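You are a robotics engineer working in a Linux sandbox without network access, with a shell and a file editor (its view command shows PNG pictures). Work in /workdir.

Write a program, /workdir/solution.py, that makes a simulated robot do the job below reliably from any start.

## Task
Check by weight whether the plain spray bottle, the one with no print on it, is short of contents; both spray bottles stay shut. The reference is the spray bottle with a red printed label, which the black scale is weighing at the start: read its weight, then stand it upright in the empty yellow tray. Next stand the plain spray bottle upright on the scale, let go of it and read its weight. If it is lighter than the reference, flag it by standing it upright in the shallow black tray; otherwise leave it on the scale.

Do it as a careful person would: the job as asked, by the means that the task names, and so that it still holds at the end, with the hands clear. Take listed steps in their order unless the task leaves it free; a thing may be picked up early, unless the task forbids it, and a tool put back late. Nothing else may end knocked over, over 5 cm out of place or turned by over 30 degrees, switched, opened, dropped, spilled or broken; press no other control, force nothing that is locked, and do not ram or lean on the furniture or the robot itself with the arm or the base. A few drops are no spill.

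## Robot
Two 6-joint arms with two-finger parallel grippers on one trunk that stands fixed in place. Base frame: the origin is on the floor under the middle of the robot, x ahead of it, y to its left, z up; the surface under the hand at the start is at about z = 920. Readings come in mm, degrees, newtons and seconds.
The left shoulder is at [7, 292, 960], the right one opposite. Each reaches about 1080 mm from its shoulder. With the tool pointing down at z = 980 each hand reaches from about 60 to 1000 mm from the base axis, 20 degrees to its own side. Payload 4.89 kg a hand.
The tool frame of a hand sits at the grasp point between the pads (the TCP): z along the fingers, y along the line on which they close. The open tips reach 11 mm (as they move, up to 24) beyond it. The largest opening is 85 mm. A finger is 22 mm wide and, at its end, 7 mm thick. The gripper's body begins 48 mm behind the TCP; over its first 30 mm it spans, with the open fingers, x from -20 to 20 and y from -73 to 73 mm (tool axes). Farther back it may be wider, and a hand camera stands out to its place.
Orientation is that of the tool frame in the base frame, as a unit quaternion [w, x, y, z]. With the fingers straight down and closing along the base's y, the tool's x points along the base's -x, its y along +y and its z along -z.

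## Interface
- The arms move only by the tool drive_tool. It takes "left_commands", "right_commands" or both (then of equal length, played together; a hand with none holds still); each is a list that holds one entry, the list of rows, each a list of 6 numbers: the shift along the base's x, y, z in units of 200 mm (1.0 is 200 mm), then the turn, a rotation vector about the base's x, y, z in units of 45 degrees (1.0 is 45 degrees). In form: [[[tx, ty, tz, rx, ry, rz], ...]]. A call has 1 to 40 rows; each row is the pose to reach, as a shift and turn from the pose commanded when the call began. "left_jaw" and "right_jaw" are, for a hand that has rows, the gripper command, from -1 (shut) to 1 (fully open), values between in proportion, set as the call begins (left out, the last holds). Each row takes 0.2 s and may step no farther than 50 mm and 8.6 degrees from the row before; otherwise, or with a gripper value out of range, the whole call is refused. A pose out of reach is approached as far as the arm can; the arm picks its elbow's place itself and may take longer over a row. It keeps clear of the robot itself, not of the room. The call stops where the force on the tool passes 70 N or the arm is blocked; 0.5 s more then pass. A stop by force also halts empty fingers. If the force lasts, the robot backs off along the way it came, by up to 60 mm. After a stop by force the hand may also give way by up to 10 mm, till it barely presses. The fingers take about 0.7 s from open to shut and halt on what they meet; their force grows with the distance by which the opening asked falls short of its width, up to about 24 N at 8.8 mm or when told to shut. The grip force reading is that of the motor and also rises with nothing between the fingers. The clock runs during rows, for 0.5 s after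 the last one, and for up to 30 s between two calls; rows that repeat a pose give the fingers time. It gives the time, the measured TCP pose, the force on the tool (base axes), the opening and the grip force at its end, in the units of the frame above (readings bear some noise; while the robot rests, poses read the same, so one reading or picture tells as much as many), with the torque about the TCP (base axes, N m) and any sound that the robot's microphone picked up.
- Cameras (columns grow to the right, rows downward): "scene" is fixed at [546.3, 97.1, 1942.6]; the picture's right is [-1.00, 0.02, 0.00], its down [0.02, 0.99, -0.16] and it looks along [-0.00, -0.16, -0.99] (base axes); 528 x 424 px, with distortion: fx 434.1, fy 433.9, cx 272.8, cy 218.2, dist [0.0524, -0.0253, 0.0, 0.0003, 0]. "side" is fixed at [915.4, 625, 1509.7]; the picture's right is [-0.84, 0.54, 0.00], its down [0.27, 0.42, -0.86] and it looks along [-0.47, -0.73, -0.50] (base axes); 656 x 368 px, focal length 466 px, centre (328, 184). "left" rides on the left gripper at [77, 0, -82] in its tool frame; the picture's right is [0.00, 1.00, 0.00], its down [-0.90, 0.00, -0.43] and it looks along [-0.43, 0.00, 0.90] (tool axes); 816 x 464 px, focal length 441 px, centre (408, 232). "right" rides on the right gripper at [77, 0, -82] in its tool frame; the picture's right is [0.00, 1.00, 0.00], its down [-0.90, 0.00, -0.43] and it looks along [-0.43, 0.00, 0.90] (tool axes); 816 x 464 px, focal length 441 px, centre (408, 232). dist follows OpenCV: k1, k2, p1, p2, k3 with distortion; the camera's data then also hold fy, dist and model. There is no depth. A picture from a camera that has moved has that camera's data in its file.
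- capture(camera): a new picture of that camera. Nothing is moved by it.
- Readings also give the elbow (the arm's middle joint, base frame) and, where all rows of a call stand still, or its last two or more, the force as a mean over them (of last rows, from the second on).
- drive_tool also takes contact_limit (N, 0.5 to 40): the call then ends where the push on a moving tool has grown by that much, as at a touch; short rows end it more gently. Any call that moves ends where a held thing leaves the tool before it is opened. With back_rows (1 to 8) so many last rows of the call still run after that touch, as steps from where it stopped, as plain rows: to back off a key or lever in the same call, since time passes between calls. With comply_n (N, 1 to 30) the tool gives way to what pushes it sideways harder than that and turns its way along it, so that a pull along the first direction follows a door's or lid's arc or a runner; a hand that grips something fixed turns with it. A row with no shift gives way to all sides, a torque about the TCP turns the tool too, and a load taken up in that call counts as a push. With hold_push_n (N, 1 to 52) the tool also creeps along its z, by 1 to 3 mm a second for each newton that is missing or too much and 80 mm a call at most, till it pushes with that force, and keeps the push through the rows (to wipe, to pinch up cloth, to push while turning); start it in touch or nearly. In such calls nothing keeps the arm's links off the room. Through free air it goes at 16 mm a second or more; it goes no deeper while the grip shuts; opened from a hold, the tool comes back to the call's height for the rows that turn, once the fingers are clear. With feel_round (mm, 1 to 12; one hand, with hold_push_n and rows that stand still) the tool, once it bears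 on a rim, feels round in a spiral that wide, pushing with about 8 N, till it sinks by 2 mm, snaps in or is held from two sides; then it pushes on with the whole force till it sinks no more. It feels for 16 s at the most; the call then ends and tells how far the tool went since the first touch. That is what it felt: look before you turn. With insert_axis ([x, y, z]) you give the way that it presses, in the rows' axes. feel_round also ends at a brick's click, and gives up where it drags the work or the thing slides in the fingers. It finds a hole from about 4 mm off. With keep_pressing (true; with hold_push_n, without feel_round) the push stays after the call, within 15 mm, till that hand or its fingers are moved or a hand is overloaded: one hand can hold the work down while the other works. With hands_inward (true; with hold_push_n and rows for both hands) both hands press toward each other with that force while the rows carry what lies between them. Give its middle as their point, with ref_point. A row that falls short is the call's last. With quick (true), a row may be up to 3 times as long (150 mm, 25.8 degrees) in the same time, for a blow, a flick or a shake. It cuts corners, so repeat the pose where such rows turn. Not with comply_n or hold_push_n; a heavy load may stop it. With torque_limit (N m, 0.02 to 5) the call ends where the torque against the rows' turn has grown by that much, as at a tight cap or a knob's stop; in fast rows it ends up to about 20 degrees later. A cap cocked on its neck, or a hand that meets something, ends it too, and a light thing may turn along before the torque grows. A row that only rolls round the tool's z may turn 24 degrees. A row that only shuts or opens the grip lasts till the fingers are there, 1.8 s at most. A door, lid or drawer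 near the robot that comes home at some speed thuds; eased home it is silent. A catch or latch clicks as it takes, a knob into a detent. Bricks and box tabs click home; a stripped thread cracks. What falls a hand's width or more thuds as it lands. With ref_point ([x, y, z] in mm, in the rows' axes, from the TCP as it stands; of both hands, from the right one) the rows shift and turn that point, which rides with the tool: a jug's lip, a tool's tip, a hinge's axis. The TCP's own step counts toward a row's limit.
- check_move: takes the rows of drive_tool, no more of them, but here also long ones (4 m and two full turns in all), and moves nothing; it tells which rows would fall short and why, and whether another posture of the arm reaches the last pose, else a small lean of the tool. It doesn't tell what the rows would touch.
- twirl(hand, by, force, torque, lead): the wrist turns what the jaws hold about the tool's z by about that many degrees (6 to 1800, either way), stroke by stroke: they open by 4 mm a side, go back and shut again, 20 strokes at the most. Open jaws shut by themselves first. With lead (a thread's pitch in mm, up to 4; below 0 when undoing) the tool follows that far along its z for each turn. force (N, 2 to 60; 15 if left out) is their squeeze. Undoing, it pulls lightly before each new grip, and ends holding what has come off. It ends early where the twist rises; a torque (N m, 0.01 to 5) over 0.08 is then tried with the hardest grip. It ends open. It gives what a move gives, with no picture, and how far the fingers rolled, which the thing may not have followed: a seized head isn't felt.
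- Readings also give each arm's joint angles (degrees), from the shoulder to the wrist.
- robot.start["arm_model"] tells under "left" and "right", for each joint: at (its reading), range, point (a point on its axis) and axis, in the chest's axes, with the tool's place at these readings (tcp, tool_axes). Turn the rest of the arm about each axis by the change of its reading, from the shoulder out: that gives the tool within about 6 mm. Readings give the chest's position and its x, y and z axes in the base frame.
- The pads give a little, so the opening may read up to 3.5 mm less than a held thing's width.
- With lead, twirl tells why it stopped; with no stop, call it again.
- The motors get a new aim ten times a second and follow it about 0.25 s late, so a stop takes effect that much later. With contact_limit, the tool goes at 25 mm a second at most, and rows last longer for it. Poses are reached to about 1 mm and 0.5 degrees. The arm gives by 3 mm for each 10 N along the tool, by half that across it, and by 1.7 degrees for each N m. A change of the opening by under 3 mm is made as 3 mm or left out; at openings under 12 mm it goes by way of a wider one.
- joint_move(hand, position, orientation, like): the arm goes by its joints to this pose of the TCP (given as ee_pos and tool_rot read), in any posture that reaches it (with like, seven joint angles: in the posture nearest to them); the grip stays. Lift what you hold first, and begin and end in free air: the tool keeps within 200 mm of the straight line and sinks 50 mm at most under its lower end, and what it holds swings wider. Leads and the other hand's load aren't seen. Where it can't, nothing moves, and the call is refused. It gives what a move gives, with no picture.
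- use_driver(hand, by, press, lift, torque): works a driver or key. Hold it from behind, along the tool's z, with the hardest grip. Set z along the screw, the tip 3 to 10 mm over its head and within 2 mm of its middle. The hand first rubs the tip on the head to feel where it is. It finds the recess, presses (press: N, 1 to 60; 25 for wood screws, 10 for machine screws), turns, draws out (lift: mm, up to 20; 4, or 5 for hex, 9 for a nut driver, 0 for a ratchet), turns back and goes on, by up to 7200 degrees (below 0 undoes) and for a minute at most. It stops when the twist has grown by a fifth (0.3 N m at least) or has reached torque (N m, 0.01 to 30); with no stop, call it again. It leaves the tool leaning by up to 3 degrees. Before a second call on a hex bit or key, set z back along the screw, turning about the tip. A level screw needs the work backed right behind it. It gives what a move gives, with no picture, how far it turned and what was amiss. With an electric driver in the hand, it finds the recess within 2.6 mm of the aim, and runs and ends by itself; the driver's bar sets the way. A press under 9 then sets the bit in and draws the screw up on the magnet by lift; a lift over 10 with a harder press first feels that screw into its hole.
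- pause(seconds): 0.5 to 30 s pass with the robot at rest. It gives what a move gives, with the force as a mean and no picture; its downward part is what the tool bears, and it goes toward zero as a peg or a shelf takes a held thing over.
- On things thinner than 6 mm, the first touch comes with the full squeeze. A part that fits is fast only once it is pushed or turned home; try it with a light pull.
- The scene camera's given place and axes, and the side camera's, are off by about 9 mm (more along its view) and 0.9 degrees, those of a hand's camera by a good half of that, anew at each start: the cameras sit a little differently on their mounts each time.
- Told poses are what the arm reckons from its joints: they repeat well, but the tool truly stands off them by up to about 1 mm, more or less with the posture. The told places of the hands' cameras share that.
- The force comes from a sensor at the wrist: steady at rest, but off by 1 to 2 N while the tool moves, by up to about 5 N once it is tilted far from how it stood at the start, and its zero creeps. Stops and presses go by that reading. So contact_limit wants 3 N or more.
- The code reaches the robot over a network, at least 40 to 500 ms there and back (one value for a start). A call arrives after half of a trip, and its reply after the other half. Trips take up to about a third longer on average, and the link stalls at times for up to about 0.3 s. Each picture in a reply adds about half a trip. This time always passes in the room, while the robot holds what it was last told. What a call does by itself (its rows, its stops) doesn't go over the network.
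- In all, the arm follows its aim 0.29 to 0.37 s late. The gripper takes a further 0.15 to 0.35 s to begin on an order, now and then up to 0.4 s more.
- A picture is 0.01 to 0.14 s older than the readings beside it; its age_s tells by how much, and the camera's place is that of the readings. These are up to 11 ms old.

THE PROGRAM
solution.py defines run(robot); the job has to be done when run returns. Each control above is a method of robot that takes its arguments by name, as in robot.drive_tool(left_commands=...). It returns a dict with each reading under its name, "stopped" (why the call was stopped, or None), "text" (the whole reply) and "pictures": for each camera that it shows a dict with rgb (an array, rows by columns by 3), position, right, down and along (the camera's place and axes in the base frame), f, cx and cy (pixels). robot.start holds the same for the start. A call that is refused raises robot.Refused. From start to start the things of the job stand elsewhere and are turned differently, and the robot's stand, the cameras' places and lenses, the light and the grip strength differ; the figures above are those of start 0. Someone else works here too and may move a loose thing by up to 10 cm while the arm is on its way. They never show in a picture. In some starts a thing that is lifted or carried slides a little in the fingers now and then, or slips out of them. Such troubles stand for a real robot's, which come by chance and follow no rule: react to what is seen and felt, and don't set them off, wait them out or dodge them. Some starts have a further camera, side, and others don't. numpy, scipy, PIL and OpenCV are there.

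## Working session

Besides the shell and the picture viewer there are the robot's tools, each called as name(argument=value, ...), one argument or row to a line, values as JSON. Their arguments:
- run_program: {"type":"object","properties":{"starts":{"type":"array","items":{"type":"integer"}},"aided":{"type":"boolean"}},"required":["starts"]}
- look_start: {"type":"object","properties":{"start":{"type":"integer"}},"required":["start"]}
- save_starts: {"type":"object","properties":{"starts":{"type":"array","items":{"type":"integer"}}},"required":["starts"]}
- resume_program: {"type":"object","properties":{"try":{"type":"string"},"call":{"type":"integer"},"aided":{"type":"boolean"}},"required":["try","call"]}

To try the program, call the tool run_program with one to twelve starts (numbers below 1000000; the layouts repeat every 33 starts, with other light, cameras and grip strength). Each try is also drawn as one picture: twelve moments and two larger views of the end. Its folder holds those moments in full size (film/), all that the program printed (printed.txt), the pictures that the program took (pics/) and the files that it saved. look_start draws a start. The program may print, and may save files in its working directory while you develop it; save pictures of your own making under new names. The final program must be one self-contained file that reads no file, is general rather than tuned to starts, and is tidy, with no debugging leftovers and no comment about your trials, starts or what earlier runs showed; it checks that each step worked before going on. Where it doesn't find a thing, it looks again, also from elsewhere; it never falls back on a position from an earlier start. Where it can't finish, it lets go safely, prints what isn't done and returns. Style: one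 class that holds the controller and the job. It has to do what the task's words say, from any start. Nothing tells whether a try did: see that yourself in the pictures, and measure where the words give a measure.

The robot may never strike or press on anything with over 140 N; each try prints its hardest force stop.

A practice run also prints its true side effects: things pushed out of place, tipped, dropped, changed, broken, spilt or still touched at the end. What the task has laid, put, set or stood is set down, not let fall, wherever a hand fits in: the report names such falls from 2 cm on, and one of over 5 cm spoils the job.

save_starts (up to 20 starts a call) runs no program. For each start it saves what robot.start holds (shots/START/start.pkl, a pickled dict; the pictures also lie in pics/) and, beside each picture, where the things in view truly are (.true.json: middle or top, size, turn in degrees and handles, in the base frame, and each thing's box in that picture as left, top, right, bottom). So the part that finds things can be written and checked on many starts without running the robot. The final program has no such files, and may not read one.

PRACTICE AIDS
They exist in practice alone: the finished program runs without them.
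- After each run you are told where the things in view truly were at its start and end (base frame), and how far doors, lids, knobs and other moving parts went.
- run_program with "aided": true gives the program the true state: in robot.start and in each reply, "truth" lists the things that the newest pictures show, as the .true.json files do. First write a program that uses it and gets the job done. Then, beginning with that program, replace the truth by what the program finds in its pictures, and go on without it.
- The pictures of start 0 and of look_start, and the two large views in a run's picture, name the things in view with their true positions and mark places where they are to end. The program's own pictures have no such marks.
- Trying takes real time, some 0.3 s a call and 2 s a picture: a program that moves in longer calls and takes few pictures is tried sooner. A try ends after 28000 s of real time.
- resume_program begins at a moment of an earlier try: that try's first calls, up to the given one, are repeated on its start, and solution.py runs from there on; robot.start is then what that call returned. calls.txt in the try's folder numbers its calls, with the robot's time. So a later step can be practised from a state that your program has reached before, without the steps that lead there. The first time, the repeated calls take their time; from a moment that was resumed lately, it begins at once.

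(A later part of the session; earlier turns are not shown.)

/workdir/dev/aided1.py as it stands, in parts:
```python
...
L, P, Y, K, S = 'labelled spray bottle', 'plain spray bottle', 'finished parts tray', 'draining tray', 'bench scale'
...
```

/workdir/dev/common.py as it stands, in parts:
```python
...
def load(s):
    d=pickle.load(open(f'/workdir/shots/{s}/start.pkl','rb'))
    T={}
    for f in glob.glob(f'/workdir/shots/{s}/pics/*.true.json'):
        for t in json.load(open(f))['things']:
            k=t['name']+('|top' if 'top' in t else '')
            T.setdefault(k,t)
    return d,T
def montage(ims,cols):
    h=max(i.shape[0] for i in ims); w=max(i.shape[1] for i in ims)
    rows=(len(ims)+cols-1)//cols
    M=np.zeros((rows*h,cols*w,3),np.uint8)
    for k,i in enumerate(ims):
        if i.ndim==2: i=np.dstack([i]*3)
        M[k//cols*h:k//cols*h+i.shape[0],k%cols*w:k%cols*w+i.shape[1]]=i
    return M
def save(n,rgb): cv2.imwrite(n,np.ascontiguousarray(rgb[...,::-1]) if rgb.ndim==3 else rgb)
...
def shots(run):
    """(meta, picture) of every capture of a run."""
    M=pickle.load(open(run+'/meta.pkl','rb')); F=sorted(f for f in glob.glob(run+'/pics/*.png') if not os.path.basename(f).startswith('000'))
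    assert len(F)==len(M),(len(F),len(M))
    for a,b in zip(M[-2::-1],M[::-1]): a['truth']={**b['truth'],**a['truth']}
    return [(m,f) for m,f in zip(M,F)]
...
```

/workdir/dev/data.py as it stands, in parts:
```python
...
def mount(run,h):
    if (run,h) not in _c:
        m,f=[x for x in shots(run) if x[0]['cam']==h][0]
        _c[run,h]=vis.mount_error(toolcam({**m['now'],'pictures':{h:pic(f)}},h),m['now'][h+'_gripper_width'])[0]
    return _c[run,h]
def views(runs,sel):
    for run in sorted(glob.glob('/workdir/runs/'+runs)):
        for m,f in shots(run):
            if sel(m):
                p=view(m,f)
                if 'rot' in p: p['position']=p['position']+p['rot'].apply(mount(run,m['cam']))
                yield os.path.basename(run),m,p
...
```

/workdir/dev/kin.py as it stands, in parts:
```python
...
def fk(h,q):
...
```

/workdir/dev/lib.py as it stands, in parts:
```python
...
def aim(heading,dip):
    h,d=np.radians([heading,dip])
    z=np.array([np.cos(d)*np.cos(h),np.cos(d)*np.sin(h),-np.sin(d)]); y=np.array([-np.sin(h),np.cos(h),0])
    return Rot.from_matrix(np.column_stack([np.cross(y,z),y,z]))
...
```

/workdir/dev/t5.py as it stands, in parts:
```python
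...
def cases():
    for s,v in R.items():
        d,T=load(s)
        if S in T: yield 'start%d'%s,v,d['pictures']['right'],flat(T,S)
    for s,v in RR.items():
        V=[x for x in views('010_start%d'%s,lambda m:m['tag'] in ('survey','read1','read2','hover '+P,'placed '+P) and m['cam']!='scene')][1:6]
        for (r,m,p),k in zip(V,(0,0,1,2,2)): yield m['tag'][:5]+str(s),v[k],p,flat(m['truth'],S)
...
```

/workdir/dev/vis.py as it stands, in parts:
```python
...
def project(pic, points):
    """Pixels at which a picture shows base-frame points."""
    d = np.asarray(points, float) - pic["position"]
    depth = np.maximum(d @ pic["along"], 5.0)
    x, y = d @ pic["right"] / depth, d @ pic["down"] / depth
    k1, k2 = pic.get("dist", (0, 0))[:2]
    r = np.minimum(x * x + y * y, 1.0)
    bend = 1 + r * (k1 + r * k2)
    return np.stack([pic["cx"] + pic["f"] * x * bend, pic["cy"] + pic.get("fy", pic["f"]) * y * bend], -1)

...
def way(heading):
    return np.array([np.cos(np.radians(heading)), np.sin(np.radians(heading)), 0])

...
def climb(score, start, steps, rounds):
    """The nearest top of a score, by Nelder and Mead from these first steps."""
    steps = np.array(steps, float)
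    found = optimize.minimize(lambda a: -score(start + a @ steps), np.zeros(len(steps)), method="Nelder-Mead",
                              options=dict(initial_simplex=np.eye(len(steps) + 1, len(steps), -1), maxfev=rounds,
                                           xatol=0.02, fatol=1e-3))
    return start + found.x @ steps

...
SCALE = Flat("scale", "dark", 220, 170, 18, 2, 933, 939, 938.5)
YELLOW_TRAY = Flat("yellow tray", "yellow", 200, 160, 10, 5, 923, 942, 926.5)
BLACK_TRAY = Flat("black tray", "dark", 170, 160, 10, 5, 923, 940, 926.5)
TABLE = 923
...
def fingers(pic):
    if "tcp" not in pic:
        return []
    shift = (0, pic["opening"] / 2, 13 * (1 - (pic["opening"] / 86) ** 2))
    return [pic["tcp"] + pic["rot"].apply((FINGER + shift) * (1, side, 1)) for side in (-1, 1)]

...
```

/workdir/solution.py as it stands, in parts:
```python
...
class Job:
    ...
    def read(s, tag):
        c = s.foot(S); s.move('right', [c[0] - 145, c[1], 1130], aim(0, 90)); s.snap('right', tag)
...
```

```bash
cd /workdir/dev; cat >> kin.py <<'EOF'
def ik(h,p,R,q0):
    f=lambda x:(lambda P,Q:np.r_[P[-1]-p,300*Rot.from_matrix(Q@R.as_matrix().T).as_rotvec()])(*fk(h,np.insert(x,2,0)))
    r=least_squares(f,np.delete(q0,2)); return np.insert(r.x,2,0),np.abs(r.fun).max()
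EOF
python -c "
from kin import *
from lib import aim
from vis import way
m=[m for m,f in shots('../runs/010_start28') if m['tag'].startswith('near85')][0]; q0=np.array(m['now']['right_joint angles']); print(q0)
for xy,h in (((458,-276),-8),((508,-328),-8),((458,-176),-8),((458,-330),-8),((458,-330),-15),((400,27),28),((400,-70),20),((400,390),45),((400,390),55),((640,390),30),((833,66),-16),((930,66),-16)):
  for dip,back,z in ((0,85,1171),(0,0,1142),(50,150,1280)):
    q,e=ik('right',np.r_[xy,z]-back*way(h),aim(h,dip),q0); P,_=fk('right',q); print(*((xy,h) if back==85 else ()),q[[0,1,3,4,5]].round().astype(int),'%.0f'%e,'zmin',int(P[4:7,2].min()),end=' | ')
  print()
"
```

```text
[ 28.4 -24.4   0.  150.7 204.  126.9   7.7]
(458, -276) -8 [ 27 -13 154 231 125] 0 zmin 1071 | [ 14   1 150 241 112] 0 zmin 1042 | [ 23 -43 113 106 109] 0 zmin 1388 | 
(508, -328) -8 [  2 -18 157 228 100] 0 zmin 1071 | [ -2   2 149 241  96] 0 zmin 1042 | [  0 -44 114 109  95] 0 zmin 1388 | 
(458, -176) -8 [ 49   4 139 233 147] 0 zmin 1071 | [ 36  12 137 239 134] 0 zmin 1042 | [ 45 -28 106 104 121] 0 zmin 1388 | 
(458, -330) -8 [  1 -32 162 219  99] 0 zmin 1071 | [ -4  -6 156 240  94] 0 zmin 1042 | [ -1 -52 115 103  95] 0 zmin 1388 | 
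(458, -330) -15 [ 21 -16 155 229 126] 0 zmin 1071 | [  6  -1 152 241 111] 0 zmin 1042 | [ 16 -45 113 104 109] 0 zmin 1388 | 
(400, 27) 28 [ 53   4 139 233 115] 0 zmin 1071 | [ 47  16 131 237 109] 0 zmin 1042 | [ 51 -26 107 119 105] 0 zmin 1388 | 
(400, -70) 20 [ 48  -5 148 233 118] 0 zmin 1071 | [ 40   8 142 240 110] 0 zmin 1042 | [ 46 -35 111 112 106] 0 zmin 1388 | 
(400, 390) 45 [ 66  37  89 216 111] 0 zmin 1071 | [ 63  47  74 212 108] 0 zmin 1042 | [ 65  17  68 123 103] 0 zmin 1388 | 
(400, 390) 55 [ 61  34  94 218  96] 0 zmin 1071 | [ 60  45  78 213  95] 0 zmin 1042 | [ 60  14  72 126  93] 0 zmin 1388 | 
(640, 390) 30 [ 54  52  60 202 114] 0 zmin 1071 | [ 52  66  37 193 112] 0 zmin 1042 | [ 54  38  36 111 105] 0 zmin 1388 | 
(833, 66) -16 [ 41  56  53 199 147] 0 zmin 1071 | [ 36  64  41 195 142] 0 zmin 1042 | [ 40  40  29  95 122] 0 zmin 1388 | 
(930, 66) -16 [ 36  70  25 185 142] 0 zmin 1071 | [ 31  84   0 173 136] 9 zmin 1044 | [ 35  57   0  88 120] 11 zmin 1376 | 
```

```bash
cd /workdir/dev; python - <<'EOF'
import re
v=open('vis.py').read()
rows=re.search(r'DIGITS = """\n(.*?)\n"""',v,re.S).group(1).split()
digits='\n'.join(' '.join(r[i*11:i*11+11] for i in range(10)) for r in rows)
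open('digits.txt','w').write(digits)
EOF
cat > part1.py <<'EOF'
"""Weighs the plain spray bottle against the labelled one, and flags it if it is lighter.

The right hand carries the bottles by their red collars, from the side, so that the spray head overhangs a finger.
The left hand only lends its camera, to watch the place where a bottle is being set down.
Lengths are in mm and angles in degrees. A pose is (x, y, z, heading): of a bottle, its foot and where its nozzle
points; of a tray or the scale, the middle of the surface that bears a bottle and the way of its long side.
"""
from types import SimpleNamespace

import cv2
import numpy as np
from scipy import ndimage, optimize
from scipy.spatial.transform import Rotation

UP = np.array([0.0, 0.0, 1.0])
SHOULDER = np.array([60.0, -420.0])     # the right arm's first axis
CAMERA = np.array([77.0, 0.0, -81.0])   # a hand camera in its tool frame
CAMERA_TILT = 25.5
BENCH_Z = 924
CARRY_Z = 975                           # a carried bottle's foot
TRAVEL_Z = 1290                         # an empty hand passes over the bottles
GRIP_HEIGHT = 218                       # above the foot: high on the collar, under the spray head
OPENING = 54                            # the finger still fits between collar and trigger

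REFERENCE, PLAIN = "labelled bottle", "plain bottle"
SCALE, YELLOW_TRAY, BLACK_TRAY = "scale", "yellow tray", "black tray"
FLATS = {
    SCALE: SimpleNamespace(colour="dark", size=(220, 170), corner=18, flare=2, base=933, top=939, floor=938.5,
                           middle=(18, 0, 0), room=(70, 73), sure=0.55),
    YELLOW_TRAY: SimpleNamespace(colour="yellow", size=(200, 160), corner=10, flare=5, base=923, top=942, floor=926.5,
                                 middle=(0, 0, 0), room=(90, 70), sure=0.7),
    BLACK_TRAY: SimpleNamespace(colour="dark", size=(170, 160), corner=10, flare=5, base=923, top=940, floor=926.5,
                                middle=(0, 0, 0), room=(72, 72), sure=0.7),
}
DISPLAY = SimpleNamespace(along=-86, width=61, height=25)
DIGITS = """
@DIGITS@
"""


# Geometry

def way(heading):
    """The level unit vector of a heading."""
    return np.array([np.cos(np.radians(heading)), np.sin(np.radians(heading)), 0.0])


def bearing(vector):
    return np.degrees(np.arctan2(vector[1], vector[0]))


def wrap(angle):
    return (angle + 180) % 360 - 180


def apart(a, b):
    """The level distance between two places."""
    return float(np.hypot(a[0] - b[0], a[1] - b[1]))


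def aim(heading, dip):
    """The tool pointing along a heading and dipped below level, its fingers closing sideways."""
    forward = np.cos(np.radians(dip)) * way(heading) - np.sin(np.radians(dip)) * UP
    left = way(heading + 90)
    return Rotation.from_matrix(np.column_stack([np.cross(left, forward), left, forward]))


def axes(pose):
    return np.array([way(pose[3]), way(pose[3] + 90), UP])


def placed(points, pose):
    """Points of a thing's own frame in the base frame."""
    return pose[:3] + np.asarray(points, float) @ axes(pose)


def drum(radius, low, high):
    return np.array([radius * way(turn) + z * UP for turn in range(0, 360, 18) for z in (low, high)])


def slab(outline, near, far):
    return np.array([(u, v, z) for u, z in outline for v in (near, far)], float)


def flat_shape(kind, margin=0):
    """The corners of the scale's or a tray's outer shape."""
    flat = FLATS[kind]
    ring = np.array([way(quarter + turn) for quarter in range(0, 360, 90) for turn in (1, 30, 60, 89)])
    corners = np.sign(ring) * (np.array([*flat.size, 0]) / 2 - flat.corner)
    return np.vstack([corners + (flat.corner + margin) * ring + (flat.top - flat.floor) * UP,
                      corners + (flat.corner + margin - flat.flare) * ring + (flat.base - flat.floor) * UP])


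# The sprayer as convex parts, with whether each is red: collar, trigger and nozzle; neck, stem and head.
CHEEK = ((32, 245), (51, 245), (47.5, 269.5), (34, 269.5))
SPRAYER = (
    (drum(16.1, 203.5, 223.3), True),
    (slab(CHEEK, 10, 11), True),
    (slab(CHEEK, -11, -10), True),
    (slab(((32, 243.5), (52, 237), (51, 249), (32, 247)), -10, 10), True),
    (slab(((40, 241), (53, 238), (59.5, 218), (52.5, 218)), -5, 5), True),
    (slab(((52.5, 218), (59.5, 218), (72, 200), (69.5, 196.5)), -5, 5), True),
    (slab(((56, 255), (70, 255), (70, 269.5), (56, 269.5)), -7.5, 7.5), True),
    (drum(19, 190, 203.5), False),
    (drum(11.3, 223.3, 241), False),
    (slab(((-11, 241), (12, 241), (32, 246), (32, 274), (-7, 274), (-23, 258)), -10, 10), False),
    (slab(((32, 247), (56, 250), (56, 274), (32, 274)), -10, 10), False),
)
COLLAR = (0, 0, 213)
BOTTLE_BULK = (np.vstack([drum(46, -3, 140), drum(25, 140, 225)]),
               slab(((-26, 200), (78, 190), (78, 278), (-26, 278)), -15, 15))
# A wide open finger, from its inner face: its bulk, and its edges with the side on which they are lighter.
FINGER = np.array([(x, y, z) for x in (-12, 12) for y, z in ((-0.5, 12), (8.5, 12), (-0.5, -28), (9, -8), (22, -28))])
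FINGER_EDGES = (((-11, 0, 6), (-11, 0, -16), 0), ((-7, 0, 10), (7, 0, 10), 0), ((11, 1, 10), (11, 6, 10), 0),
                ((11, 1.3, 8), (11, 1.3, -20), 1), ((11, 7.6, 0), (11, 7.6, -20), -1))


# Pictures

def project(pic, points):
    """The pixels at which a picture shows these points."""
    rays = np.asarray(points, float) - pic["position"]
    depth = np.maximum(rays @ pic["along"], 5.0)
    return np.stack([pic["cx"] + pic["f"] * (rays @ pic["right"]) / depth,
                     pic["cy"] + pic["f"] * (rays @ pic["down"]) / depth], -1)


def at_height(pic, pixel, z):
    """Where the ray of a pixel meets a level."""
    ray = pic["f"] * pic["along"] + (pixel[0] - pic["cx"]) * pic["right"] + (pixel[1] - pic["cy"]) * pic["down"]
    return pic["position"] + ray * (z - pic["position"][2]) / min(ray[2], -1e-6)


def sample(image, pixels):
    return ndimage.map_coordinates(image, [pixels[..., 1], pixels[..., 0]], order=1)


def fill(canvas, pixels, value):
    hull = cv2.convexHull(np.round(np.clip(pixels, -2000, 3000) * 16).astype(np.int32))
    cv2.fillConvexPoly(canvas, hull, value, cv2.LINE_8, 4)


def colour_maps(rgb):
    """How light each pixel is, and how surely (0 to 1) it is red, yellow or dark."""
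    rgb = rgb.astype(np.float32)
    r, g, b = np.moveaxis(rgb, 2, 0)
    red = (r - np.maximum(g, b) - np.maximum(g - b, 0)) / (r + 15)
    smooth = cv2.GaussianBlur(rgb, (0, 0), 0.8)
    least = smooth.min(2)
    white = np.median(smooth[least >= np.percentile(least, 92)], 0)
    r, g, b = np.moveaxis(smooth / np.maximum(white, 20), 2, 0)
    yellow = (g - b - abs(r - g)) / (g + 0.08)
    return dict(grey=rgb.mean(2), red=np.clip((red - 0.2) / 0.25, 0, 1), yellow=np.clip((yellow - 0.12) / 0.14, 0, 1),
                dark=np.clip((0.62 - np.maximum(r, g)) / 0.2, 0, 1))


def unhidden(pic, shapes=()):
    """1 where neither the camera's own fingers nor these convex shapes lie in the picture."""
    seen = np.ones_like(pic["grey"])
    finger = FINGER + (0, pic["opening"] / 2, 13 * (1 - (pic["opening"] / 86) ** 2))
    for shape in [pic["tcp"] + pic["tool"].apply(finger * (1, side, 1)) for side in (-1, 1)] + list(shapes):
        fill(seen, project(pic, shape), 0)
    return seen


def climb(score, start, steps, rounds):
    """The nearest peak of a score, searched from these first steps."""
    simplex = np.eye(len(steps) + 1, len(steps), -1)
    found = optimize.minimize(lambda amounts: -score(start + amounts @ steps), simplex[0], method="Nelder-Mead",
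                              options=dict(initial_simplex=simplex, maxfev=rounds, xatol=0.02, fatol=1e-3))
    return start + found.x @ steps


def mount_error(pics):
    """How far a hand camera sits off its told place, in the tool frame, from where it shows the open fingers."""
    pic = pics[0]
    points, normals, signs = [], [], []
    for side in (-1, 1):
        for a, b, sign in FINGER_EDGES:
            line = (np.linspace(a, b, 10) + (0, pic["opening"] / 2, 0)) * (1, side, 1)
            line = pic["tcp"] + pic["tool"].apply(line)
            du, dv = np.diff(project(pic, line[[0, -1]]), axis=0)[0]
            normal = np.array([dv, -du]) / np.hypot(du, dv)
            points += list(line)
            normals += [normal * np.copysign(1, normal[0] * side)] * 10
            signs += [sign] * 10
    points, normals, signs = np.array(points), np.array(normals), np.array(signs)
    lights = [cv2.GaussianBlur(np.log(each["grey"] + 12), (0, 0), 1.0) for each in pics]
    error = np.zeros(3)
    for span, count, reach in (((15, 15, 22), 25, 3), ((2, 2, 2), 11, 2), ((0.5, 0.5, 0.5), 7, 1.5)):
        tried = error + np.stack(np.meshgrid(*np.linspace(-np.array(span), span, count).T), -1).reshape(-1, 3)
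        pixels = project(pic, points - pic["tool"].apply(tried)[:, None])
        contrast = 0
        for light in lights:
            step = sample(light, pixels + reach * normals) - sample(light, pixels - reach * normals)
            contrast = contrast + np.tanh(4 * np.where(signs, signs * step, abs(step))).mean(1)
        error = tried[contrast.argmax()]
    return error


def find_flat(pic, kind, hiding=(), near=None):
    """The likeliest pose of the scale or a tray, and how well it fits (up to 1)."""
    flat = FLATS[kind]
    seen, colour = unhidden(pic, hiding), pic[flat.colour]
    low, high = ((200, -700), (1000, 750)) if near is None else (near[:2] - 280, near[:2] + 280)
    x, y = np.meshgrid(np.arange(low[0], high[0], 5.0), np.arange(low[1], high[1], 5.0))
    pixels = project(pic, np.stack([x, y, np.full_like(x, (flat.base + flat.top) / 2)], -1))
    known, shown = sample(seen, pixels), sample(seen * colour, pixels)
    around = np.stack(np.meshgrid(*[np.arange(-160, 161, 5.0)] * 2), -1)
    quality, pose = -np.inf, None
    for heading in range(0, 360 if kind == SCALE else 180, 6):
        u, v = around @ way(heading)[:2], around @ way(heading + 90)[:2]
        out = np.maximum(abs(u) - flat.size[0] / 2, abs(v) - flat.size[1] / 2)
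        zones = [(out < -4, 1), ((out < -4) & (out > -22), 0.5), ((out > 4) & (out < 20), -1)]
        if kind == SCALE:
            out = np.maximum(abs(u - DISPLAY.along) - DISPLAY.height / 2, abs(v) - DISPLAY.width / 2)
            zones += [(out < -2, -1), ((out > 3) & (out < 12), 1.5)]
        score = 0
        for zone, weight in zones:
            area, share = (cv2.filter2D(image, -1, np.float32(zone / zone.sum()), borderType=cv2.BORDER_CONSTANT)
                           for image in (known, shown))
            score = score + weight * (2 * share - area) / np.maximum(area, 0.6)
        score /= sum(abs(weight) for _, weight in zones)
        best = score.argmax()
        if score.flat[best] > quality:
            quality, pose = score.flat[best], np.array([x.flat[best], y.flat[best], flat.floor, heading])
    gain, shape = seen * (2 * colour - 1), flat_shape(kind)

    def cover(pose):
        drawn = np.zeros(seen.shape, np.uint8)
        fill(drawn, project(pic, placed(shape, pose)), 1)
        return cv2.sumElems(cv2.bitwise_and(gain, gain, mask=drawn))[0] / 1000

    for size in (5, -2):
        pose = climb(cover, pose, size * np.array([(1, 0, 0, 0), (0, 1, 0, 0), (0, 0, 0, 0.6)]), 80)
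    return pose, quality


def fit_bottle(pic, guess, turns=(-12, 0, 12), heights=(0,)):
    """The bottle's pose near a guess that best explains the red in a picture, and how well (up to 1)."""
    corners = np.vstack([part for part, _ in SPRAYER])
    ends = np.cumsum([len(part) for part, _ in SPRAYER])[:-1]
    middles = np.array([part.mean(0) for part, _ in SPRAYER])
    ray = placed(COLLAR, guess) - pic["position"]
    zoom = 2 * max(ray @ pic["along"], 60) / pic["f"]
    outline = project(pic, placed(corners, guess)) * zoom
    origin = outline.min(0) - 80
    size = np.minimum(outline.max(0) + 80 - origin, 700).astype(int)
    window = np.array([[zoom, 0, -origin[0]], [0, zoom, -origin[1]]])
    seen, red = (cv2.warpAffine(image, window, size) for image in (unhidden(pic), pic["red"]))
    gain = seen * (2 * red - 1)

    def draw(pose):
        parts = np.split(project(pic, placed(corners, pose)) * zoom - origin, ends)
        drawn = np.zeros(seen.shape, np.uint8)
        for k in np.argsort(-np.linalg.norm(placed(middles, pose) - pic["position"], axis=1)):
            fill(drawn, parts[k], int(SPRAYER[k][1]))
        return drawn

    def cover(pose):
        return gain[draw(pose) > 0].sum() / 4000 - 0.0007 * (pose[2] - guess[2]) ** 2

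    ray /= np.linalg.norm(ray)
    side = way(bearing(ray) + 90)
    steps = np.array([(*2 * ray, 0), (*side, 0), (*np.cross(side, ray), 0), (0, 0, 0, 2.5)])
    pose = max((climb(cover, guess + (0, 0, height, turn), 5 * steps, 60) for turn in turns for height in heights),
               key=cover)
    for size in (2, -1):
        pose = climb(cover, pose, size * steps, 100)
    drawn = draw(pose)
    nearby = cv2.dilate(drawn, np.ones((31, 31), np.uint8))
    return pose, 2 * (seen * red * drawn).sum() / max((seen * (drawn + red * nearby)).sum(), 3500)


def find_bottles(pic, floor_at):
    """The poses of the standing bottles in a picture taken from above; any red patch may be a collar."""
    _, _, stats, middles = cv2.connectedComponentsWithStats(np.uint8(pic["red"] > 0.5))
    found = []
    for area, pixel in zip(stats[1:, cv2.CC_STAT_AREA], middles[1:]):
        spot = at_height(pic, pixel, BENCH_Z + COLLAR[2])
        true_area = area * ((spot - pic["position"]) @ pic["along"] / pic["f"]) ** 2
        if 200 < spot[0] < 1100 and abs(spot[1]) < 800 and 200 < true_area < 2500:
            guess = np.array([*at_height(pic, pixel, floor_at(spot) + COLLAR[2])[:2], floor_at(spot), 0])
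            found.append(fit_bottle(pic, guess, turns=range(0, 360, 30)))
    return [pose for pose, quality in sorted(found, key=lambda each: -each[1]) if quality > 0.75]


def display_ink(pic, scale):
    """The scale's display squared up at 4 pixels a mm, 1 where it is inked; None if it isn't seen whole."""
    across, along = np.meshgrid(np.arange(-220, 220) / 4, np.arange(-130, 130) / 4)
    spots = np.stack([DISPLAY.along - along, -across, np.zeros_like(along)], -1)
    patch = sample(pic["grey"], project(pic, placed(spots, scale)))
    light = cv2.threshold(patch.astype(np.uint8), 0, 1, cv2.THRESH_OTSU)[1]
    for outline in cv2.findContours(light, cv2.RETR_LIST, cv2.CHAIN_APPROX_SIMPLE)[0]:
        middle, (width, height), angle = cv2.minAreaRect(outline)
        if width < height:
            width, height, angle = height, width, angle + 90
        if abs(width / 4 - DISPLAY.width) < 6 and abs(height / 4 - DISPLAY.height) < 4:
            c, s, _ = way((angle + 90) % 180 - 90)
            u, v = np.meshgrid(np.linspace(-0.5, 0.5, 244) * width, np.linspace(-0.5, 0.5, 100) * height)
            face = sample(patch, np.stack([u * c - v * s, u * s + v * c], -1) + middle)
            ink, ground = np.percentile(face[8:-8, 8:-8], (2, 70))
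            return np.clip((ground - face) / max(ground - ink, 10), 0, 1).astype(np.float32)
    return None


def read_display(pic, scale):
    """The grams that the scale shows (centred, before a "g"), or None if they can't be made out for sure."""
    ink = display_ink(pic, scale)
    if ink is None:
        return None
    marks = np.array([[".-+*#".index(mark) for mark in row] for row in DIGITS.split()], np.float32)
    glyphs = [cv2.resize(marks[digit::10], (44, 60), interpolation=cv2.INTER_CUBIC) for digit in range(10)]
    margin = 8 + np.argmax(ink[12:70, 8:].max(0) > 0.6)
    count = int(np.clip(round(4 - margin / 22), 1, 3))
    grams = 0
    for place in range(count):
        left = round(85 + 44.3 * (place - count / 2))
        cell = ink[6:76, left - 7:left + 51]
        fits = np.array([cv2.matchTemplate(cell, glyph, cv2.TM_CCOEFF_NORMED).max() for glyph in glyphs])
        second, best = np.sort(fits)[-2:]
        if best < 0.8 or best - second < 0.03:
            return None
        grams = 10 * grams + int(fits.argmax())
    return grams
EOF
cat > part2.py <<'EOF'


class BottleCheck:
    """The controller and the job. A step that doesn't work out raises RuntimeError."""

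    def __init__(self, robot):
        self.robot = robot
        self.now = dict(robot.start)
        self.mount = {"left": np.zeros(3), "right": np.zeros(3)}
        self.flats = {}
        self.bottles = {}
        self.held = None

    # Arms and cameras

    def tool(self, hand="right"):
        w, x, y, z = self.now[f"{hand}_tool_rot"]
        return np.array(self.now[f"{hand}_ee_pos"], float), Rotation.from_quat([x, y, z, w])

    def heading(self):
        return bearing(self.tool()[1].apply((0, 1, 0))) - 90

    def move(self, position, rotation=None, hand="right", pace=45, touch=None):
        """Goes straight to a pose, by pace mm a row. Tells whether it ended on a touch of that many newtons."""
        stops = {"contact_limit": touch} if touch else {}
        for _ in range(4):
            here, facing = self.tool(hand)
            rotation = facing if rotation is None else rotation
            shift, turn = position - here, np.degrees((rotation * facing.inv()).as_rotvec())
            count = 1 + int(max(np.linalg.norm(shift) / pace, np.linalg.norm(turn) / min(8, pace / 4)))
            rows = np.outer(np.arange(1, count + 1)[:40] / count, [*shift / 200, *turn / 45])
            self.now.update(self.robot.drive_tool(**{f"{hand}_commands": [rows.tolist()]}, **stops))
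            if self.now["stopped"]:
                if touch:
                    return True
                raise RuntimeError(f"the {hand} arm was {self.now['stopped']}")
            if np.linalg.norm(position - self.tool(hand)[0]) < 6:
                return False
        raise RuntimeError(f"the {hand} hand doesn't reach {np.round(position)}")

    def set_opening(self, opening):
        self.now.update(self.robot.drive_tool(right_commands=[[[0.0] * 6] * 4], right_jaw=opening / 42.5 - 1))

    def rise(self, hand="right", height=TRAVEL_Z):
        here = self.tool(hand)[0]
        if here[2] < height - 3:
            self.move(np.array([here[0], here[1], height]), hand=hand)

    def travel(self, position, rotation):
        """Takes the empty right hand to a pose, over the tops of the bottles."""
        here = self.tool()[0]
        if here[2] < TRAVEL_Z - 25:
            self.move(np.array([here[0], here[1], TRAVEL_Z]), aim(self.heading(), 55))
        self.move(np.array([position[0], position[1], max(position[2], TRAVEL_Z)]), rotation)
        if position[2] < TRAVEL_Z - 3:
            self.move(position)

    def park_left(self):
        """Takes the left hand out of the right arm's way."""
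        post = np.array([420.0, 560.0, 1370.0])
        if np.linalg.norm(self.tool("left")[0] - post) > 10:
            self.move(post, aim(-50, 75), "left")

    def picture(self, hand, reply):
        """A hand camera's picture with its colour maps, the tool's pose and the camera's true place."""
        pic = dict(reply["pictures"][hand])
        pic.update({key: np.array(pic[key], float) for key in ("position", "right", "down", "along")})
        tcp, tool = self.tool(hand)
        pic.update(colour_maps(pic["rgb"]), tcp=tcp, tool=tool, opening=self.now[f"{hand}_gripper_width"],
                   position=pic["position"] + tool.apply(self.mount[hand]))
        return pic

    def look(self, hand="right"):
        self.now.update(self.robot.capture(camera=hand))
        return self.picture(hand, self.now)

    def watch(self, place, offset=(-100, 360)):
        """A picture of a place from the left hand, which stays beside and above the right one."""
        camera = np.array([max(place[0] + offset[0], 400), place[1] + offset[1], 1430])
        sight = place[:3] + 100 * UP - camera
        rotation = aim(bearing(sight), CAMERA_TILT + np.degrees(np.arctan2(-sight[2], np.hypot(*sight[:2]))))
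        position = camera - rotation.apply(CAMERA)
        if np.linalg.norm(position - self.tool("left")[0]) > 25:
            self.move(position, rotation, "left")
        return self.look("left")

    @staticmethod
    def stance(place):
        """The heading with which the right hand comes to a place at ease."""
        return min(bearing(place[:2] - SHOULDER) - 25, 50)

    # Finding things

    def spot(self, kind):
        """Where a bottle is to stand on the scale or in a tray."""
        return placed(FLATS[kind].middle, self.flats[kind])

    def margin(self, place, kind):
        """How far a place lies inside the scale's pan or a tray's floor."""
        offset = axes(self.flats[kind]) @ (place[:3] - self.spot(kind))
        return min(FLATS[kind].room - abs(offset[:2]))

    def floor_at(self, place):
        return max([BENCH_Z] + [FLATS[kind].floor for kind in self.flats if self.margin(place, kind) > 0])

    def sight_flat(self, pic, kind, near=None):
        """Notes where a picture shows the scale or a tray, and tells how well it fits, or 0."""
        hiding = [placed(part, pose) for pose in self.bottles.values() for part in BOTTLE_BULK]
        if kind == BLACK_TRAY and SCALE in self.flats:
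            hiding.append(placed(flat_shape(SCALE, 3), self.flats[SCALE]))
        pose, quality = find_flat(pic, kind, hiding, near)
        if quality < FLATS[kind].sure:
            return False
        self.flats[kind] = pose
        return True

    def survey(self):
        """Sets the hand cameras right by their own fingers, and finds the scale and the trays."""
        first = {hand: self.picture(hand, self.robot.start) for hand in self.mount}
        for hand in self.mount:
            self.rise(hand, 1320)
        pics = []
        for x, y in ((330, 0), (400, 140), (400, -140), (300, -60), (440, 40)):
            posts = {"left": np.array([x, y + 260, 1330.0]), "right": np.array([x, y - 200, 1330.0])}
            for hand in ("left", "right") if posts["left"][1] > self.tool("left")[0][1] else ("right", "left"):
                self.move(posts[hand], aim(0, 90), hand)
            for hand in list(first):
                self.mount[hand] = mount_error([self.look(hand), first.pop(hand)])
            pics = [self.look("right"), self.look("left")] + pics
            for kind in FLATS:
                for pic in pics:
                    if kind not in self.flats and (kind != BLACK_TRAY or SCALE in self.flats):
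                        self.sight_flat(pic, kind)
            if len(self.flats) == len(FLATS):
                self.bottles[REFERENCE] = np.array([*self.spot(SCALE), self.flats[SCALE][3] + 90])
                return
        raise RuntimeError("not found: " + ", ".join(kind for kind in FLATS if kind not in self.flats))

    def watch_flat(self, kind):
        """Finds the scale or a tray anew with the left hand's camera, and returns the picture."""
        last = self.flats[kind]
        for offset in ((-100, 360), (0, 320), (-170, 330), (-60, 460)):
            pic = self.watch(last, offset)
            if self.sight_flat(pic, kind, last):
                return pic
        raise RuntimeError(f"the {kind} isn't to be seen")

    def sight_bottle(self, pic, name):
        """Notes where a picture from above shows a bottle, and tells whether it does."""
        last = self.bottles.get(name)
        others = [pose for other, pose in self.bottles.items() if other != name]
        for pose in find_bottles(pic, self.floor_at):
            if all(apart(pose, other) > (120 if last is None else apart(pose, last)) for other in others):
                self.bottles[name] = np.array([pose[0], pose[1], self.floor_at(pose), pose[3]])
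                return True
        return False

    def seek(self, name):
        """Looks for a bottle where it last was, then along the bench."""
        self.park_left()
        places = [self.bottles[name][:2]] if name in self.bottles else []
        for place in places + [(680, -20), (680, -280), (620, 240), (480, 0), (500, -280)]:
            place = np.array([*place, 1330.0])
            heading = self.stance(place)
            self.travel(place - min(280, apart(place, SHOULDER) - 220) * way(heading), aim(heading, 60))
            if self.sight_bottle(self.look(), name):
                return
        raise RuntimeError(f"the {name} isn't to be seen standing")

    def weigh(self, name):
        """Reads the scale, with the hands off the bottle, till two readings in a row agree."""
        self.park_left()
        for side, height in ((0, 1130), (60, 1150), (-60, 1150), (0, 1230), (0, 1130)):
            scale = self.flats[SCALE]
            self.travel(np.array([*placed((-145, side, 0), scale)[:2], height]), aim(scale[3], 90))
            last = None
            for _ in range(4):
                pic = self.look()
                self.sight_flat(pic, SCALE, scale)
                grams = read_display(pic, self.flats[SCALE])
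                if grams and last and abs(grams - last) <= 1:
                    print(f"The {name} weighs {grams} g.")
                    return grams
                last = grams
                self.now.update(self.robot.pause(seconds=0.5))
        raise RuntimeError("the scale can't be read")

    # Handling a bottle

    def grip_heading(self, name):
        """The way in to a bottle: across its nozzle, clear of the other bottle, and easy on the arm."""
        bottle = self.bottles[name]

        def cost(heading):
            across = abs(wrap(bottle[3] - heading))
            wrist = bottle[:3] - 325 * way(heading)
            bend = wrap(bearing(wrist[:2] - SHOULDER) - heading)
            total = abs(across - 97) + 20 * max(across - 99, 0) + 10 * max(abs(bend - 15) - 65, 0)
            total += 3 * max(145 - apart(wrist, SHOULDER), apart(wrist, SHOULDER) - 710, 0)
            for other, pose in self.bottles.items():
                if other != name:
                    behind = np.clip((bottle - pose)[:3] @ way(heading), 0, 330)
                    total += 3 * max(125 - apart(pose, bottle[:3] - behind * way(heading)), 0)
            return total

        return min(np.arange(-60.0, 90.0), key=cost)

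    def close_look(self, name, heights=(0,)):
        """Fits the bottle that is between or just before the right fingers; returns its pose, or None."""
        pose, quality = fit_bottle(self.look(), self.bottles[name], heights=heights)
        return pose if quality > 0.65 else None

    def approach(self, name):
        """Brings the open fingers round a bottle's collar, looking again at every stage."""
        for _ in range(4):
            before, heading = self.bottles[name], self.grip_heading(name)
            self.travel(np.array([*before[:2], TRAVEL_Z]) - 150 * way(heading), aim(heading, 50))
            if not self.sight_bottle(self.look(), name):
                self.seek(name)
            elif apart(before, self.bottles[name]) < 30 and abs(heading - self.grip_heading(name)) < 20:
                break
        else:
            raise RuntimeError(f"the {name} doesn't stay put")
        self.set_opening(OPENING)
        for back, up in ((85, 15), (42, 0), (0, 0)):
            bottle = self.bottles[name]
            heading = self.grip_heading(name) if back else heading
            goal = bottle[:3] + (GRIP_HEIGHT + up) * UP - back * way(heading)
            touched = self.move(goal, aim(heading, 0), pace=45 if up else 20, touch=None if up else 8)
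            pose = None if touched else self.close_look(name)
            if pose is None or apart(pose, bottle) > (25 if up else 9) or abs(pose[2] - bottle[2]) > 8:
                self.move(goal + (back - 95) * way(heading), pace=20)
                raise RuntimeError(f"the {name} isn't where it was" if not touched else "something is in the way")
            self.bottles[name] = np.array([pose[0], pose[1], bottle[2], pose[3] if back else bottle[3]])
        collar = self.bottles[name][:3] + GRIP_HEIGHT * UP
        if apart(collar, self.tool()[0]) > 2.5:
            self.move(collar, pace=5)

    def check_hold(self):
        """Makes sure that the collar is in the fingers, and returns how far it has slid down in them."""
        tcp = self.tool()[0]
        self.bottles[self.held.name] = np.array([*tcp - GRIP_HEIGHT * UP, self.heading() + self.held.nozzle])
        gripped = 28 < self.now["right_gripper_width"] < 38
        pose = self.close_look(self.held.name, heights=(0, -12)) if gripped else None
        if pose is None:
            raise RuntimeError(f"the {self.held.name} isn't held by its collar")
        return tcp[2] - GRIP_HEIGHT - pose[2]

    def carry(self, place, heading):
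        self.move(np.array([place[0], place[1], CARRY_Z + GRIP_HEIGHT]), aim(heading, 0), pace=28)

    def pick(self, name):
        self.approach(name)
        bottle = self.bottles[name]
        self.held = SimpleNamespace(name=name, nozzle=bottle[3] - self.heading(), origin=bottle, heading=self.heading())
        self.set_opening(0)
        self.check_hold()
        self.move(np.array([*bottle[:2], CARRY_Z + GRIP_HEIGHT]), pace=15)
        self.check_hold()

    def bring(self, kind):
        """Carries the held bottle over the middle of the scale or a tray, wherever that now is."""
        here, heading, goal = self.tool()[0], self.heading(), self.spot(kind)
        # The bench is known to be clear only as deep as the scale stands.
        too_deep = here[0] - max(self.flats[SCALE][0] + 130, goal[0])
        if too_deep > 0:
            here = here - too_deep / max(way(heading)[0], 0.7) * way(heading)
            self.carry(here, heading)
        for name, other in self.bottles.items():
            passed = (other[1] - here[1]) * (other[1] - goal[1]) < 0
            if name != self.held.name and passed and other[0] - 140 < max(here[0], goal[0]):
                corner = np.array([other[0] - 140, other[1]])
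                self.carry(corner, self.stance(corner))
        for _ in range(4):
            self.carry(goal, self.stance(goal))
            self.check_hold()
            self.watch_flat(kind)
            if apart(goal, self.spot(kind)) < 15:
                return (goal + self.spot(kind)) / 2
            goal = self.spot(kind)
        raise RuntimeError(f"the {kind} doesn't stay put")

    def lower(self, place):
        """Lowers the held bottle till its foot bears, and tells whether that is at the height of this place."""
        if apart(place, self.tool()[0]) > 2:
            self.carry(place, self.heading())
        for _ in range(3):
            self.move(place[:3] + (GRIP_HEIGHT - 10) * UP, pace=5, touch=4)
            foot = self.tool()[0][2] - GRIP_HEIGHT - self.check_hold()
            if foot < place[2] + 9:
                return True
        return False

    def release(self, floor):
        """Lets go, lets the bottle right itself between the fingers, and draws them back without touching it."""
        name, self.held = self.held.name, None
        here, heading = self.tool()[0], self.heading()
        self.set_opening(44)
        self.move(np.array([here[0], here[1], floor + GRIP_HEIGHT - 1]), pace=5)
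        self.set_opening(OPENING)
        self.bottles[name][2] = floor
        for _ in range(10):
            pose = self.close_look(name)
            if pose is None:
                raise RuntimeError(f"the {name} didn't stay standing")
            self.bottles[name] = np.array([pose[0], pose[1], floor, pose[3]])
            here = self.tool()[0]
            ahead, aside, _ = axes((*here, heading)) @ (pose[:3] - here)
            if ahead > 75:
                return
            back = max(-ahead, 0) if abs(aside) > 4 and ahead < 35 else 45
            self.move(here + aside * way(heading + 90) - back * way(heading), pace=15)
        raise RuntimeError(f"the {name} doesn't come free of the fingers")

    def let_go(self):
        """Stands what is held back where it came from, and takes the right hand up."""
        held = self.held
        if held and 28 < self.now["right_gripper_width"] < 38:
            self.carry(self.tool()[0], self.heading())
            self.carry(held.origin[:3] - 60 * way(held.heading), held.heading)
            self.lower(held.origin)
            self.release(held.origin[2])
        elif held:
            self.held = None
            self.set_opening(44)
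        self.rise()

    def stands_on(self, name, kind):
        """Whether the left hand's camera shows a bottle upright and wholly on the scale or in a tray."""
        pic = self.watch_flat(kind)
        pose, quality = fit_bottle(pic, self.bottles[name])
        if quality < 0.65:
            return False
        return apart(pose, self.bottles[name]) < 25 and self.margin(pose, kind) > 36

    def stand(self, name, kind):
        """Stands a bottle on the scale or in a tray, and begins anew whenever a step goes wrong."""
        for attempt in range(6):
            try:
                if attempt or name not in self.bottles:
                    self.seek(name)
                self.park_left()
                self.pick(name)
                place = self.bring(kind)
                if not self.lower(place):
                    raise RuntimeError(f"the {name} doesn't get down to the {kind}")
                self.release(place[2])
                if self.stands_on(name, kind):
                    return
                raise RuntimeError(f"the {name} doesn't stand well")
            except RuntimeError as trouble:
                print(f"Trouble: {trouble}.")
                self.park_left()
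                self.let_go()
        raise RuntimeError("too many attempts failed")

    # The job

    def do_job(self, to_do):
        self.survey()
        reference = self.weigh(REFERENCE)
        to_do.pop(0)
        self.seek(PLAIN)
        self.stand(REFERENCE, YELLOW_TRAY)
        to_do.pop(0)
        self.stand(PLAIN, SCALE)
        to_do.pop(0)
        lighter = self.weigh(PLAIN) < reference - 2
        to_do.pop(0)
        print(f"The {PLAIN} is short of contents." if lighter else f"The {PLAIN} isn't short and stays on the scale.")
        if lighter:
            self.stand(PLAIN, BLACK_TRAY)
        to_do.pop(0)

    def run(self):
        to_do = [f"reading the {REFERENCE}'s weight", f"standing it in the {YELLOW_TRAY}",
                 f"standing the {PLAIN} on the scale", "reading its weight", "flagging it if it is lighter"]
        try:
            self.do_job(to_do)
        except (RuntimeError, self.robot.Refused) as trouble:
            print(f"Giving up: {trouble}. Not done: {'; '.join(to_do)}.")
        try:
            self.park_left()
            self.let_go()
        except (RuntimeError, self.robot.Refused) as trouble:
            print(f"The hands may not be clear: {trouble}.")


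def run(robot):
    BottleCheck(robot).run()
EOF
cat > suffix.py <<'EOF'


import pickle, builtins, traceback
_L, _P, _Y, _K, _S = 'labelled spray bottle', 'plain spray bottle', 'finished parts tray', 'draining tray', 'bench scale'
_N = {REFERENCE: _L, PLAIN: _P, YELLOW_TRAY: _Y, BLACK_TRAY: _K, SCALE: _S}
class _Spy:
    def __init__(s, r):
        s.r = r; s.start = r.start; s.Refused = r.Refused; s.truth = {}; s.meta = []; s.track = []; s.log = open('log.txt', 'w'); s.job = None; s.n = 0; s.t = 0; s.note(r.start)
    def say(s, *a):
        builtins.print('%3d %5.1f' % (s.n, s.t), *[np.round(x, 1).tolist() if isinstance(x, np.ndarray) else round(float(x), 2) if isinstance(x, (float, np.floating)) else x for x in a], file=s.log, flush=True)
    def note(s, o):
        s.t = o.get('clock', s.t); s.track.append([o.get('left_joint angles'), o.get('right_joint angles'), s.t])
        for x in o.get('truth') or []:
            if 'centre' in x and x['name'] in _N.values():
                old = s.truth.get(x['name']); held = s.job and s.job.held and _N[s.job.held.name]
                if old and x['name'] != held and (np.linalg.norm(np.subtract(old['centre'], x['centre'])) > 7 or x['tilt'] > 3):
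                    s.say('MOVED', x['name'], old['centre'], x['centre'], old.get('yaw'), x.get('yaw'), 'tilt', x.get('tilt'))
                s.truth[x['name']] = x
        return o
    def drive_tool(s, **k):
        s.n += 1; o = s.note(s.r.drive_tool(**k))
        if o['stopped'] and 'as much as was asked' not in o['stopped']: s.say('STOP', o['stopped'][:150])
        if o.get('sound') or 'thud' in o['text']: s.say('SOUND', o.get('sound'))
        return o
    def pause(s, **k): s.n += 1; return s.note(s.r.pause(**k))
    def capture(s, camera):
        s.n += 1; o = s.note(s.r.capture(camera=camera))
        tag = '/'.join(f.name for f in traceback.extract_stack()[-5:-2])
        s.meta.append(dict(tag=tag, cam=camera, n=s.n, now={k: v for k, v in o.items() if k not in ('pictures', 'text', 'truth')}, truth=dict(s.truth), mount=dict(s.job.mount), bottles={k: v.copy() for k, v in s.job.bottles.items()}, flats=dict(s.job.flats)))
        return o
def run(robot):
    spy = _Spy(robot); job = spy.job = BottleCheck(spy); G = globals()
    G['print'] = lambda *a: spy.say('PRINT', *a)
    def err(n, p):
        t = spy.truth.get(_N[n]); return t and (np.array(p[:2]) - t['centre'][:2]).round().tolist()
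    ff = G.setdefault('_ff', find_flat); fb = G.setdefault('_fb', fit_bottle)
    def find_flat2(pic, kind, *a):
        p, q = ff(pic, kind, *a); spy.say('flat', kind, p.round(), q, err(kind, p)); return p, q
    def fit_bottle2(pic, guess, **k):
        p, q = fb(pic, guess, **k)
        who = traceback.extract_stack()[-3].name; who = traceback.extract_stack()[-2].name if who in ('stand', 'do_job', 'sight_bottle') else who
        if who != 'find_bottles' or q > .55: spy.say('fit', who, p.round(), q, 'd', p - guess if who != 'find_bottles' else '')
        return p, q
    G['find_flat'], G['fit_bottle'] = find_flat2, fit_bottle2
    ch = job.check_hold
    def check_hold():
        v = ch(); t = spy.truth.get(_N[job.held.name])
        if v > 4: spy.say('SLID', v, 'tcp z', job.tool()[0][2], *((axes((0, 0, 0, job.heading())) @ (t['centre'] - job.tool()[0]), t['tilt']) if t else ()))
        return v
    job.check_hold = check_hold
    try: job.run()
    finally:
        spy.say('END', job.mount['left'], job.mount['right'], {k[:3]: v.round().tolist() for k, v in job.bottles.items()})
        pickle.dump(spy.track, open('track.pkl', 'wb')); pickle.dump(spy.meta, open('meta.pkl', 'wb'))
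EOF
cat > build.py <<'EOF'
import sys
s=open('/workdir/dev/part1.py').read().replace('@DIGITS@',open('/workdir/dev/digits.txt').read())+open('/workdir/dev/part2.py').read()
open('/workdir/dev/sol.py','w').write(s)
open('/workdir/solution.py','w').write(s+(open('/workdir/dev/suffix.py').read() if 'final' not in sys.argv else ''))
EOF
python build.py; cat > t7.py <<'EOF'
from t5 import *
import sol,time
def conv(p,d=None,h=None):
    p=dict(p); p.update(sol.colour_maps(p['rgb']))
    if d: p.update(tcp=np.array(d[h+'_ee_pos']),tool=Rot.from_quat(d[h+'_tool_rot'],scalar_first=True),opening=d[h+'_gripper_width'])
    elif 'rot' in p: p['tool']=p['rot']
    return p
if __name__=='__main__':
    print([n for n,v,p,f in cases() if sol.read_display(conv(p),f)!=v])
    t=time.time()
    for r,m,p in views('010*',lambda m:m['tag'].split()[0] in('seek','far','placed','end') and m['cam']!='scene'):
        B=sol.find_bottles(conv(p),lambda q:930)
        print(m['tag'][:3],[min((int(sol.apart(b,bottle(m,n))),int(sol.wrap(b[3]-bottle(m,n)[3]))) for n in (L,P)) for b in B],end=' ')
    print((time.time()-t)/40)
    d,T=load(21); print(sol.mount_error([conv(d['pictures']['right'],d,'right')]))
EOF
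python t7.py
```

```text
[]
far [(6, -6), (12, 0)] pla [(4, 0)] see [(3, -2)] far [(0, 1)] pla [(4, 0)] far [(3, 0)] pla [(3, 1)] end [(2, 2)] far [(2, 3), (9, 0)] pla [(3, 0), (18, 1)] see [(3, -3)] far [(2, 1)] pla [(7, 0)] far [(4, 0)] pla [(54, -23)] end [(1, 0)] far [(4, 1), (8, 0)] pla [(4, 0)] see [(4, -2), (2, -14)] far [(0, 1)] pla [(13, 0)] far [(4, -1)] pla [(5, 0), (14, 11)] end [(1, 0), (4, 1), (260, -77)] far [(13, 1), (8, -6)] pla [(2, 0), (15, 2)] see [(4, -3)] far [(1, 2)] pla [(8, 0)] far [(9, -7)] pla [(3, 0)] end [(3, -81), (1, 0)] far [(1, 1), (2, -1)] pla [(2, 0)] see [(1, -3)] far [(2, 0)] pla [(10, 0)] far [(1, 7)] pla [(2, 0)] end [(3, 2)] 0.4036970198154449
[ 0.63333333  5.85       10.76666667]
```

```bash
cd /workdir/dev; python -c "
from t7 import *
ims=[]
for r,m,p in views('010_start2[78]',lambda m:m['tag']=='end' and m['cam']!='scene'):
    p=conv(p); im=p['rgb'].copy()
    for b in sol.find_bottles(p,lambda q:926):
        print(r,b.round(),sol.fit_bottle(p,b)[1])
        for part,red in sol.SPRAYER:
            if red: cv2.polylines(im,[cv2.convexHull(sol.project(p,sol.placed(part,b)).astype(np.int32))],True,(0,255,0))
    ims.append(im[::-1,::-1])
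save('m0.png',montage(ims,2))"
```

```text
010_start27 [405.  27. 926. 113.] 0.91292423
010_start27 [469. 243. 929. 133.] 0.8924919
010_start28 [416. 255. 925.  60.] 0.96502244
010_start28 [426. -43. 926. 109.] 0.9067752
```

View /workdir/dev/m0.png

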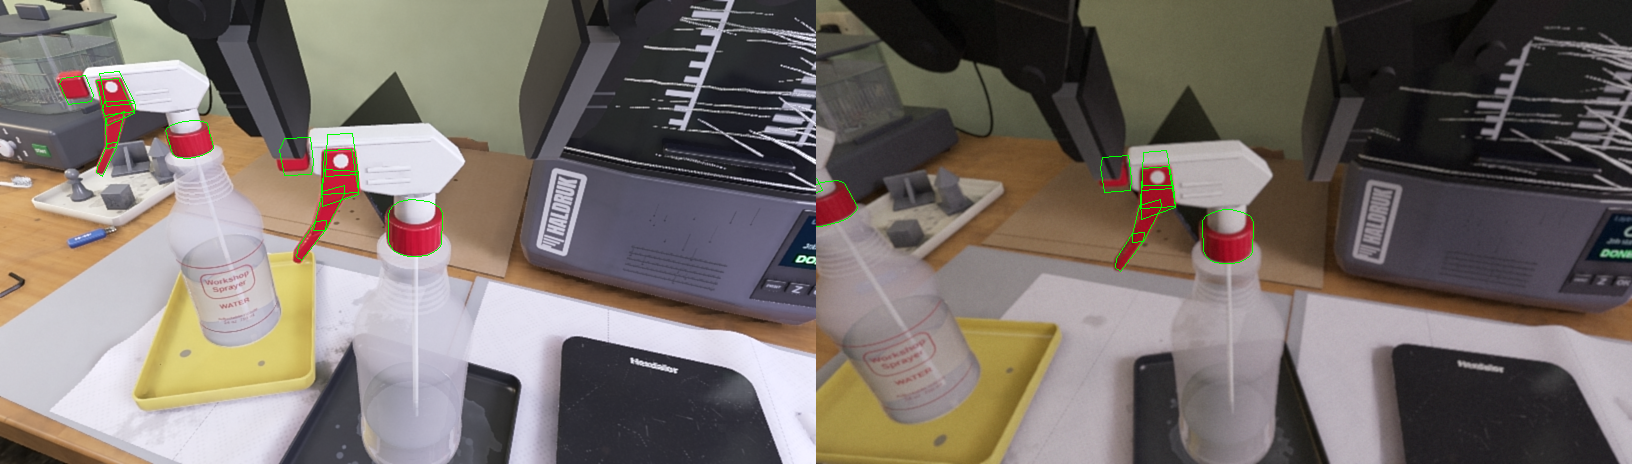

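```bash
cd /workdir/dev; python - <<'EOF'
s=open('part1.py').read()
s=s.replace('''def fit_bottle(pic, guess, turns=(-12, 0, 12), heights=(0,)):
    """The bottle's pose near a guess that best explains the red in a picture, and how well (up to 1)."""''','''def fit_bottle(pic, guess, turns=(-12, 0, 12), heights=(0,), whole=False):
    """The bottle's pose near a guess that best explains the red in a picture, and how well (up to 1).

    With whole, red parts that lie out of sight count against it.
    """''')
s=s.replace('''    return pose, 2 * (seen * red * drawn).sum() / max((seen * (drawn + red * nearby)).sum(), 3500)''','''    expected = drawn if whole else seen * drawn
    return pose, 2 * (seen * red * drawn).sum() / max((expected + seen * red * nearby).sum(), 3500)''')
s=s.replace("turns=range(0, 360, 30)))","turns=range(0, 360, 30), whole=True))").replace("if quality > 0.75]","if quality > 0.72]")
open('part1.py','w').write(s)
s=open('part2.py').read()
s=s.replace("and tells how well it fits, or 0.","and tells whether it does.")
open('part2.py','w').write(s)
EOF
python build.py; python t7.py
```

```text
[]
far [(6, -6), (12, 0)] pla [(4, 0)] see [(3, -2)] far [(0, 1)] pla [(4, 0)] far [(3, 0)] pla [(3, 1)] end [(2, 2)] far [(2, 3), (9, 0)] pla [(3, 0), (18, 1)] see [(3, -3)] far [(2, 1)] pla [(7, 0)] far [(4, 0)] pla [(54, -23)] end [(1, 0)] far [(4, 1), (8, 0)] pla [(4, 0)] see [(4, -2)] far [(0, 1)] pla [(13, 0)] far [(4, -1)] pla [(5, 0), (14, 11)] end [(1, 0), (4, 1), (260, -77)] far [(13, 1), (8, -6)] pla [(2, 0)] see [(4, -3)] far [(1, 2)] pla [(8, 0)] far [(9, -7)] pla [(3, 0)] end [(1, 0), (3, -81)] far [(1, 1), (2, -1)] pla [(2, 0)] see [(1, -3)] far [(2, 0)] pla [(10, 0)] far [(1, 7)] pla [(2, 0)] end [(3, 2)] 0.3917058289051056
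[ 0.63333333  5.85       10.76666667]
```

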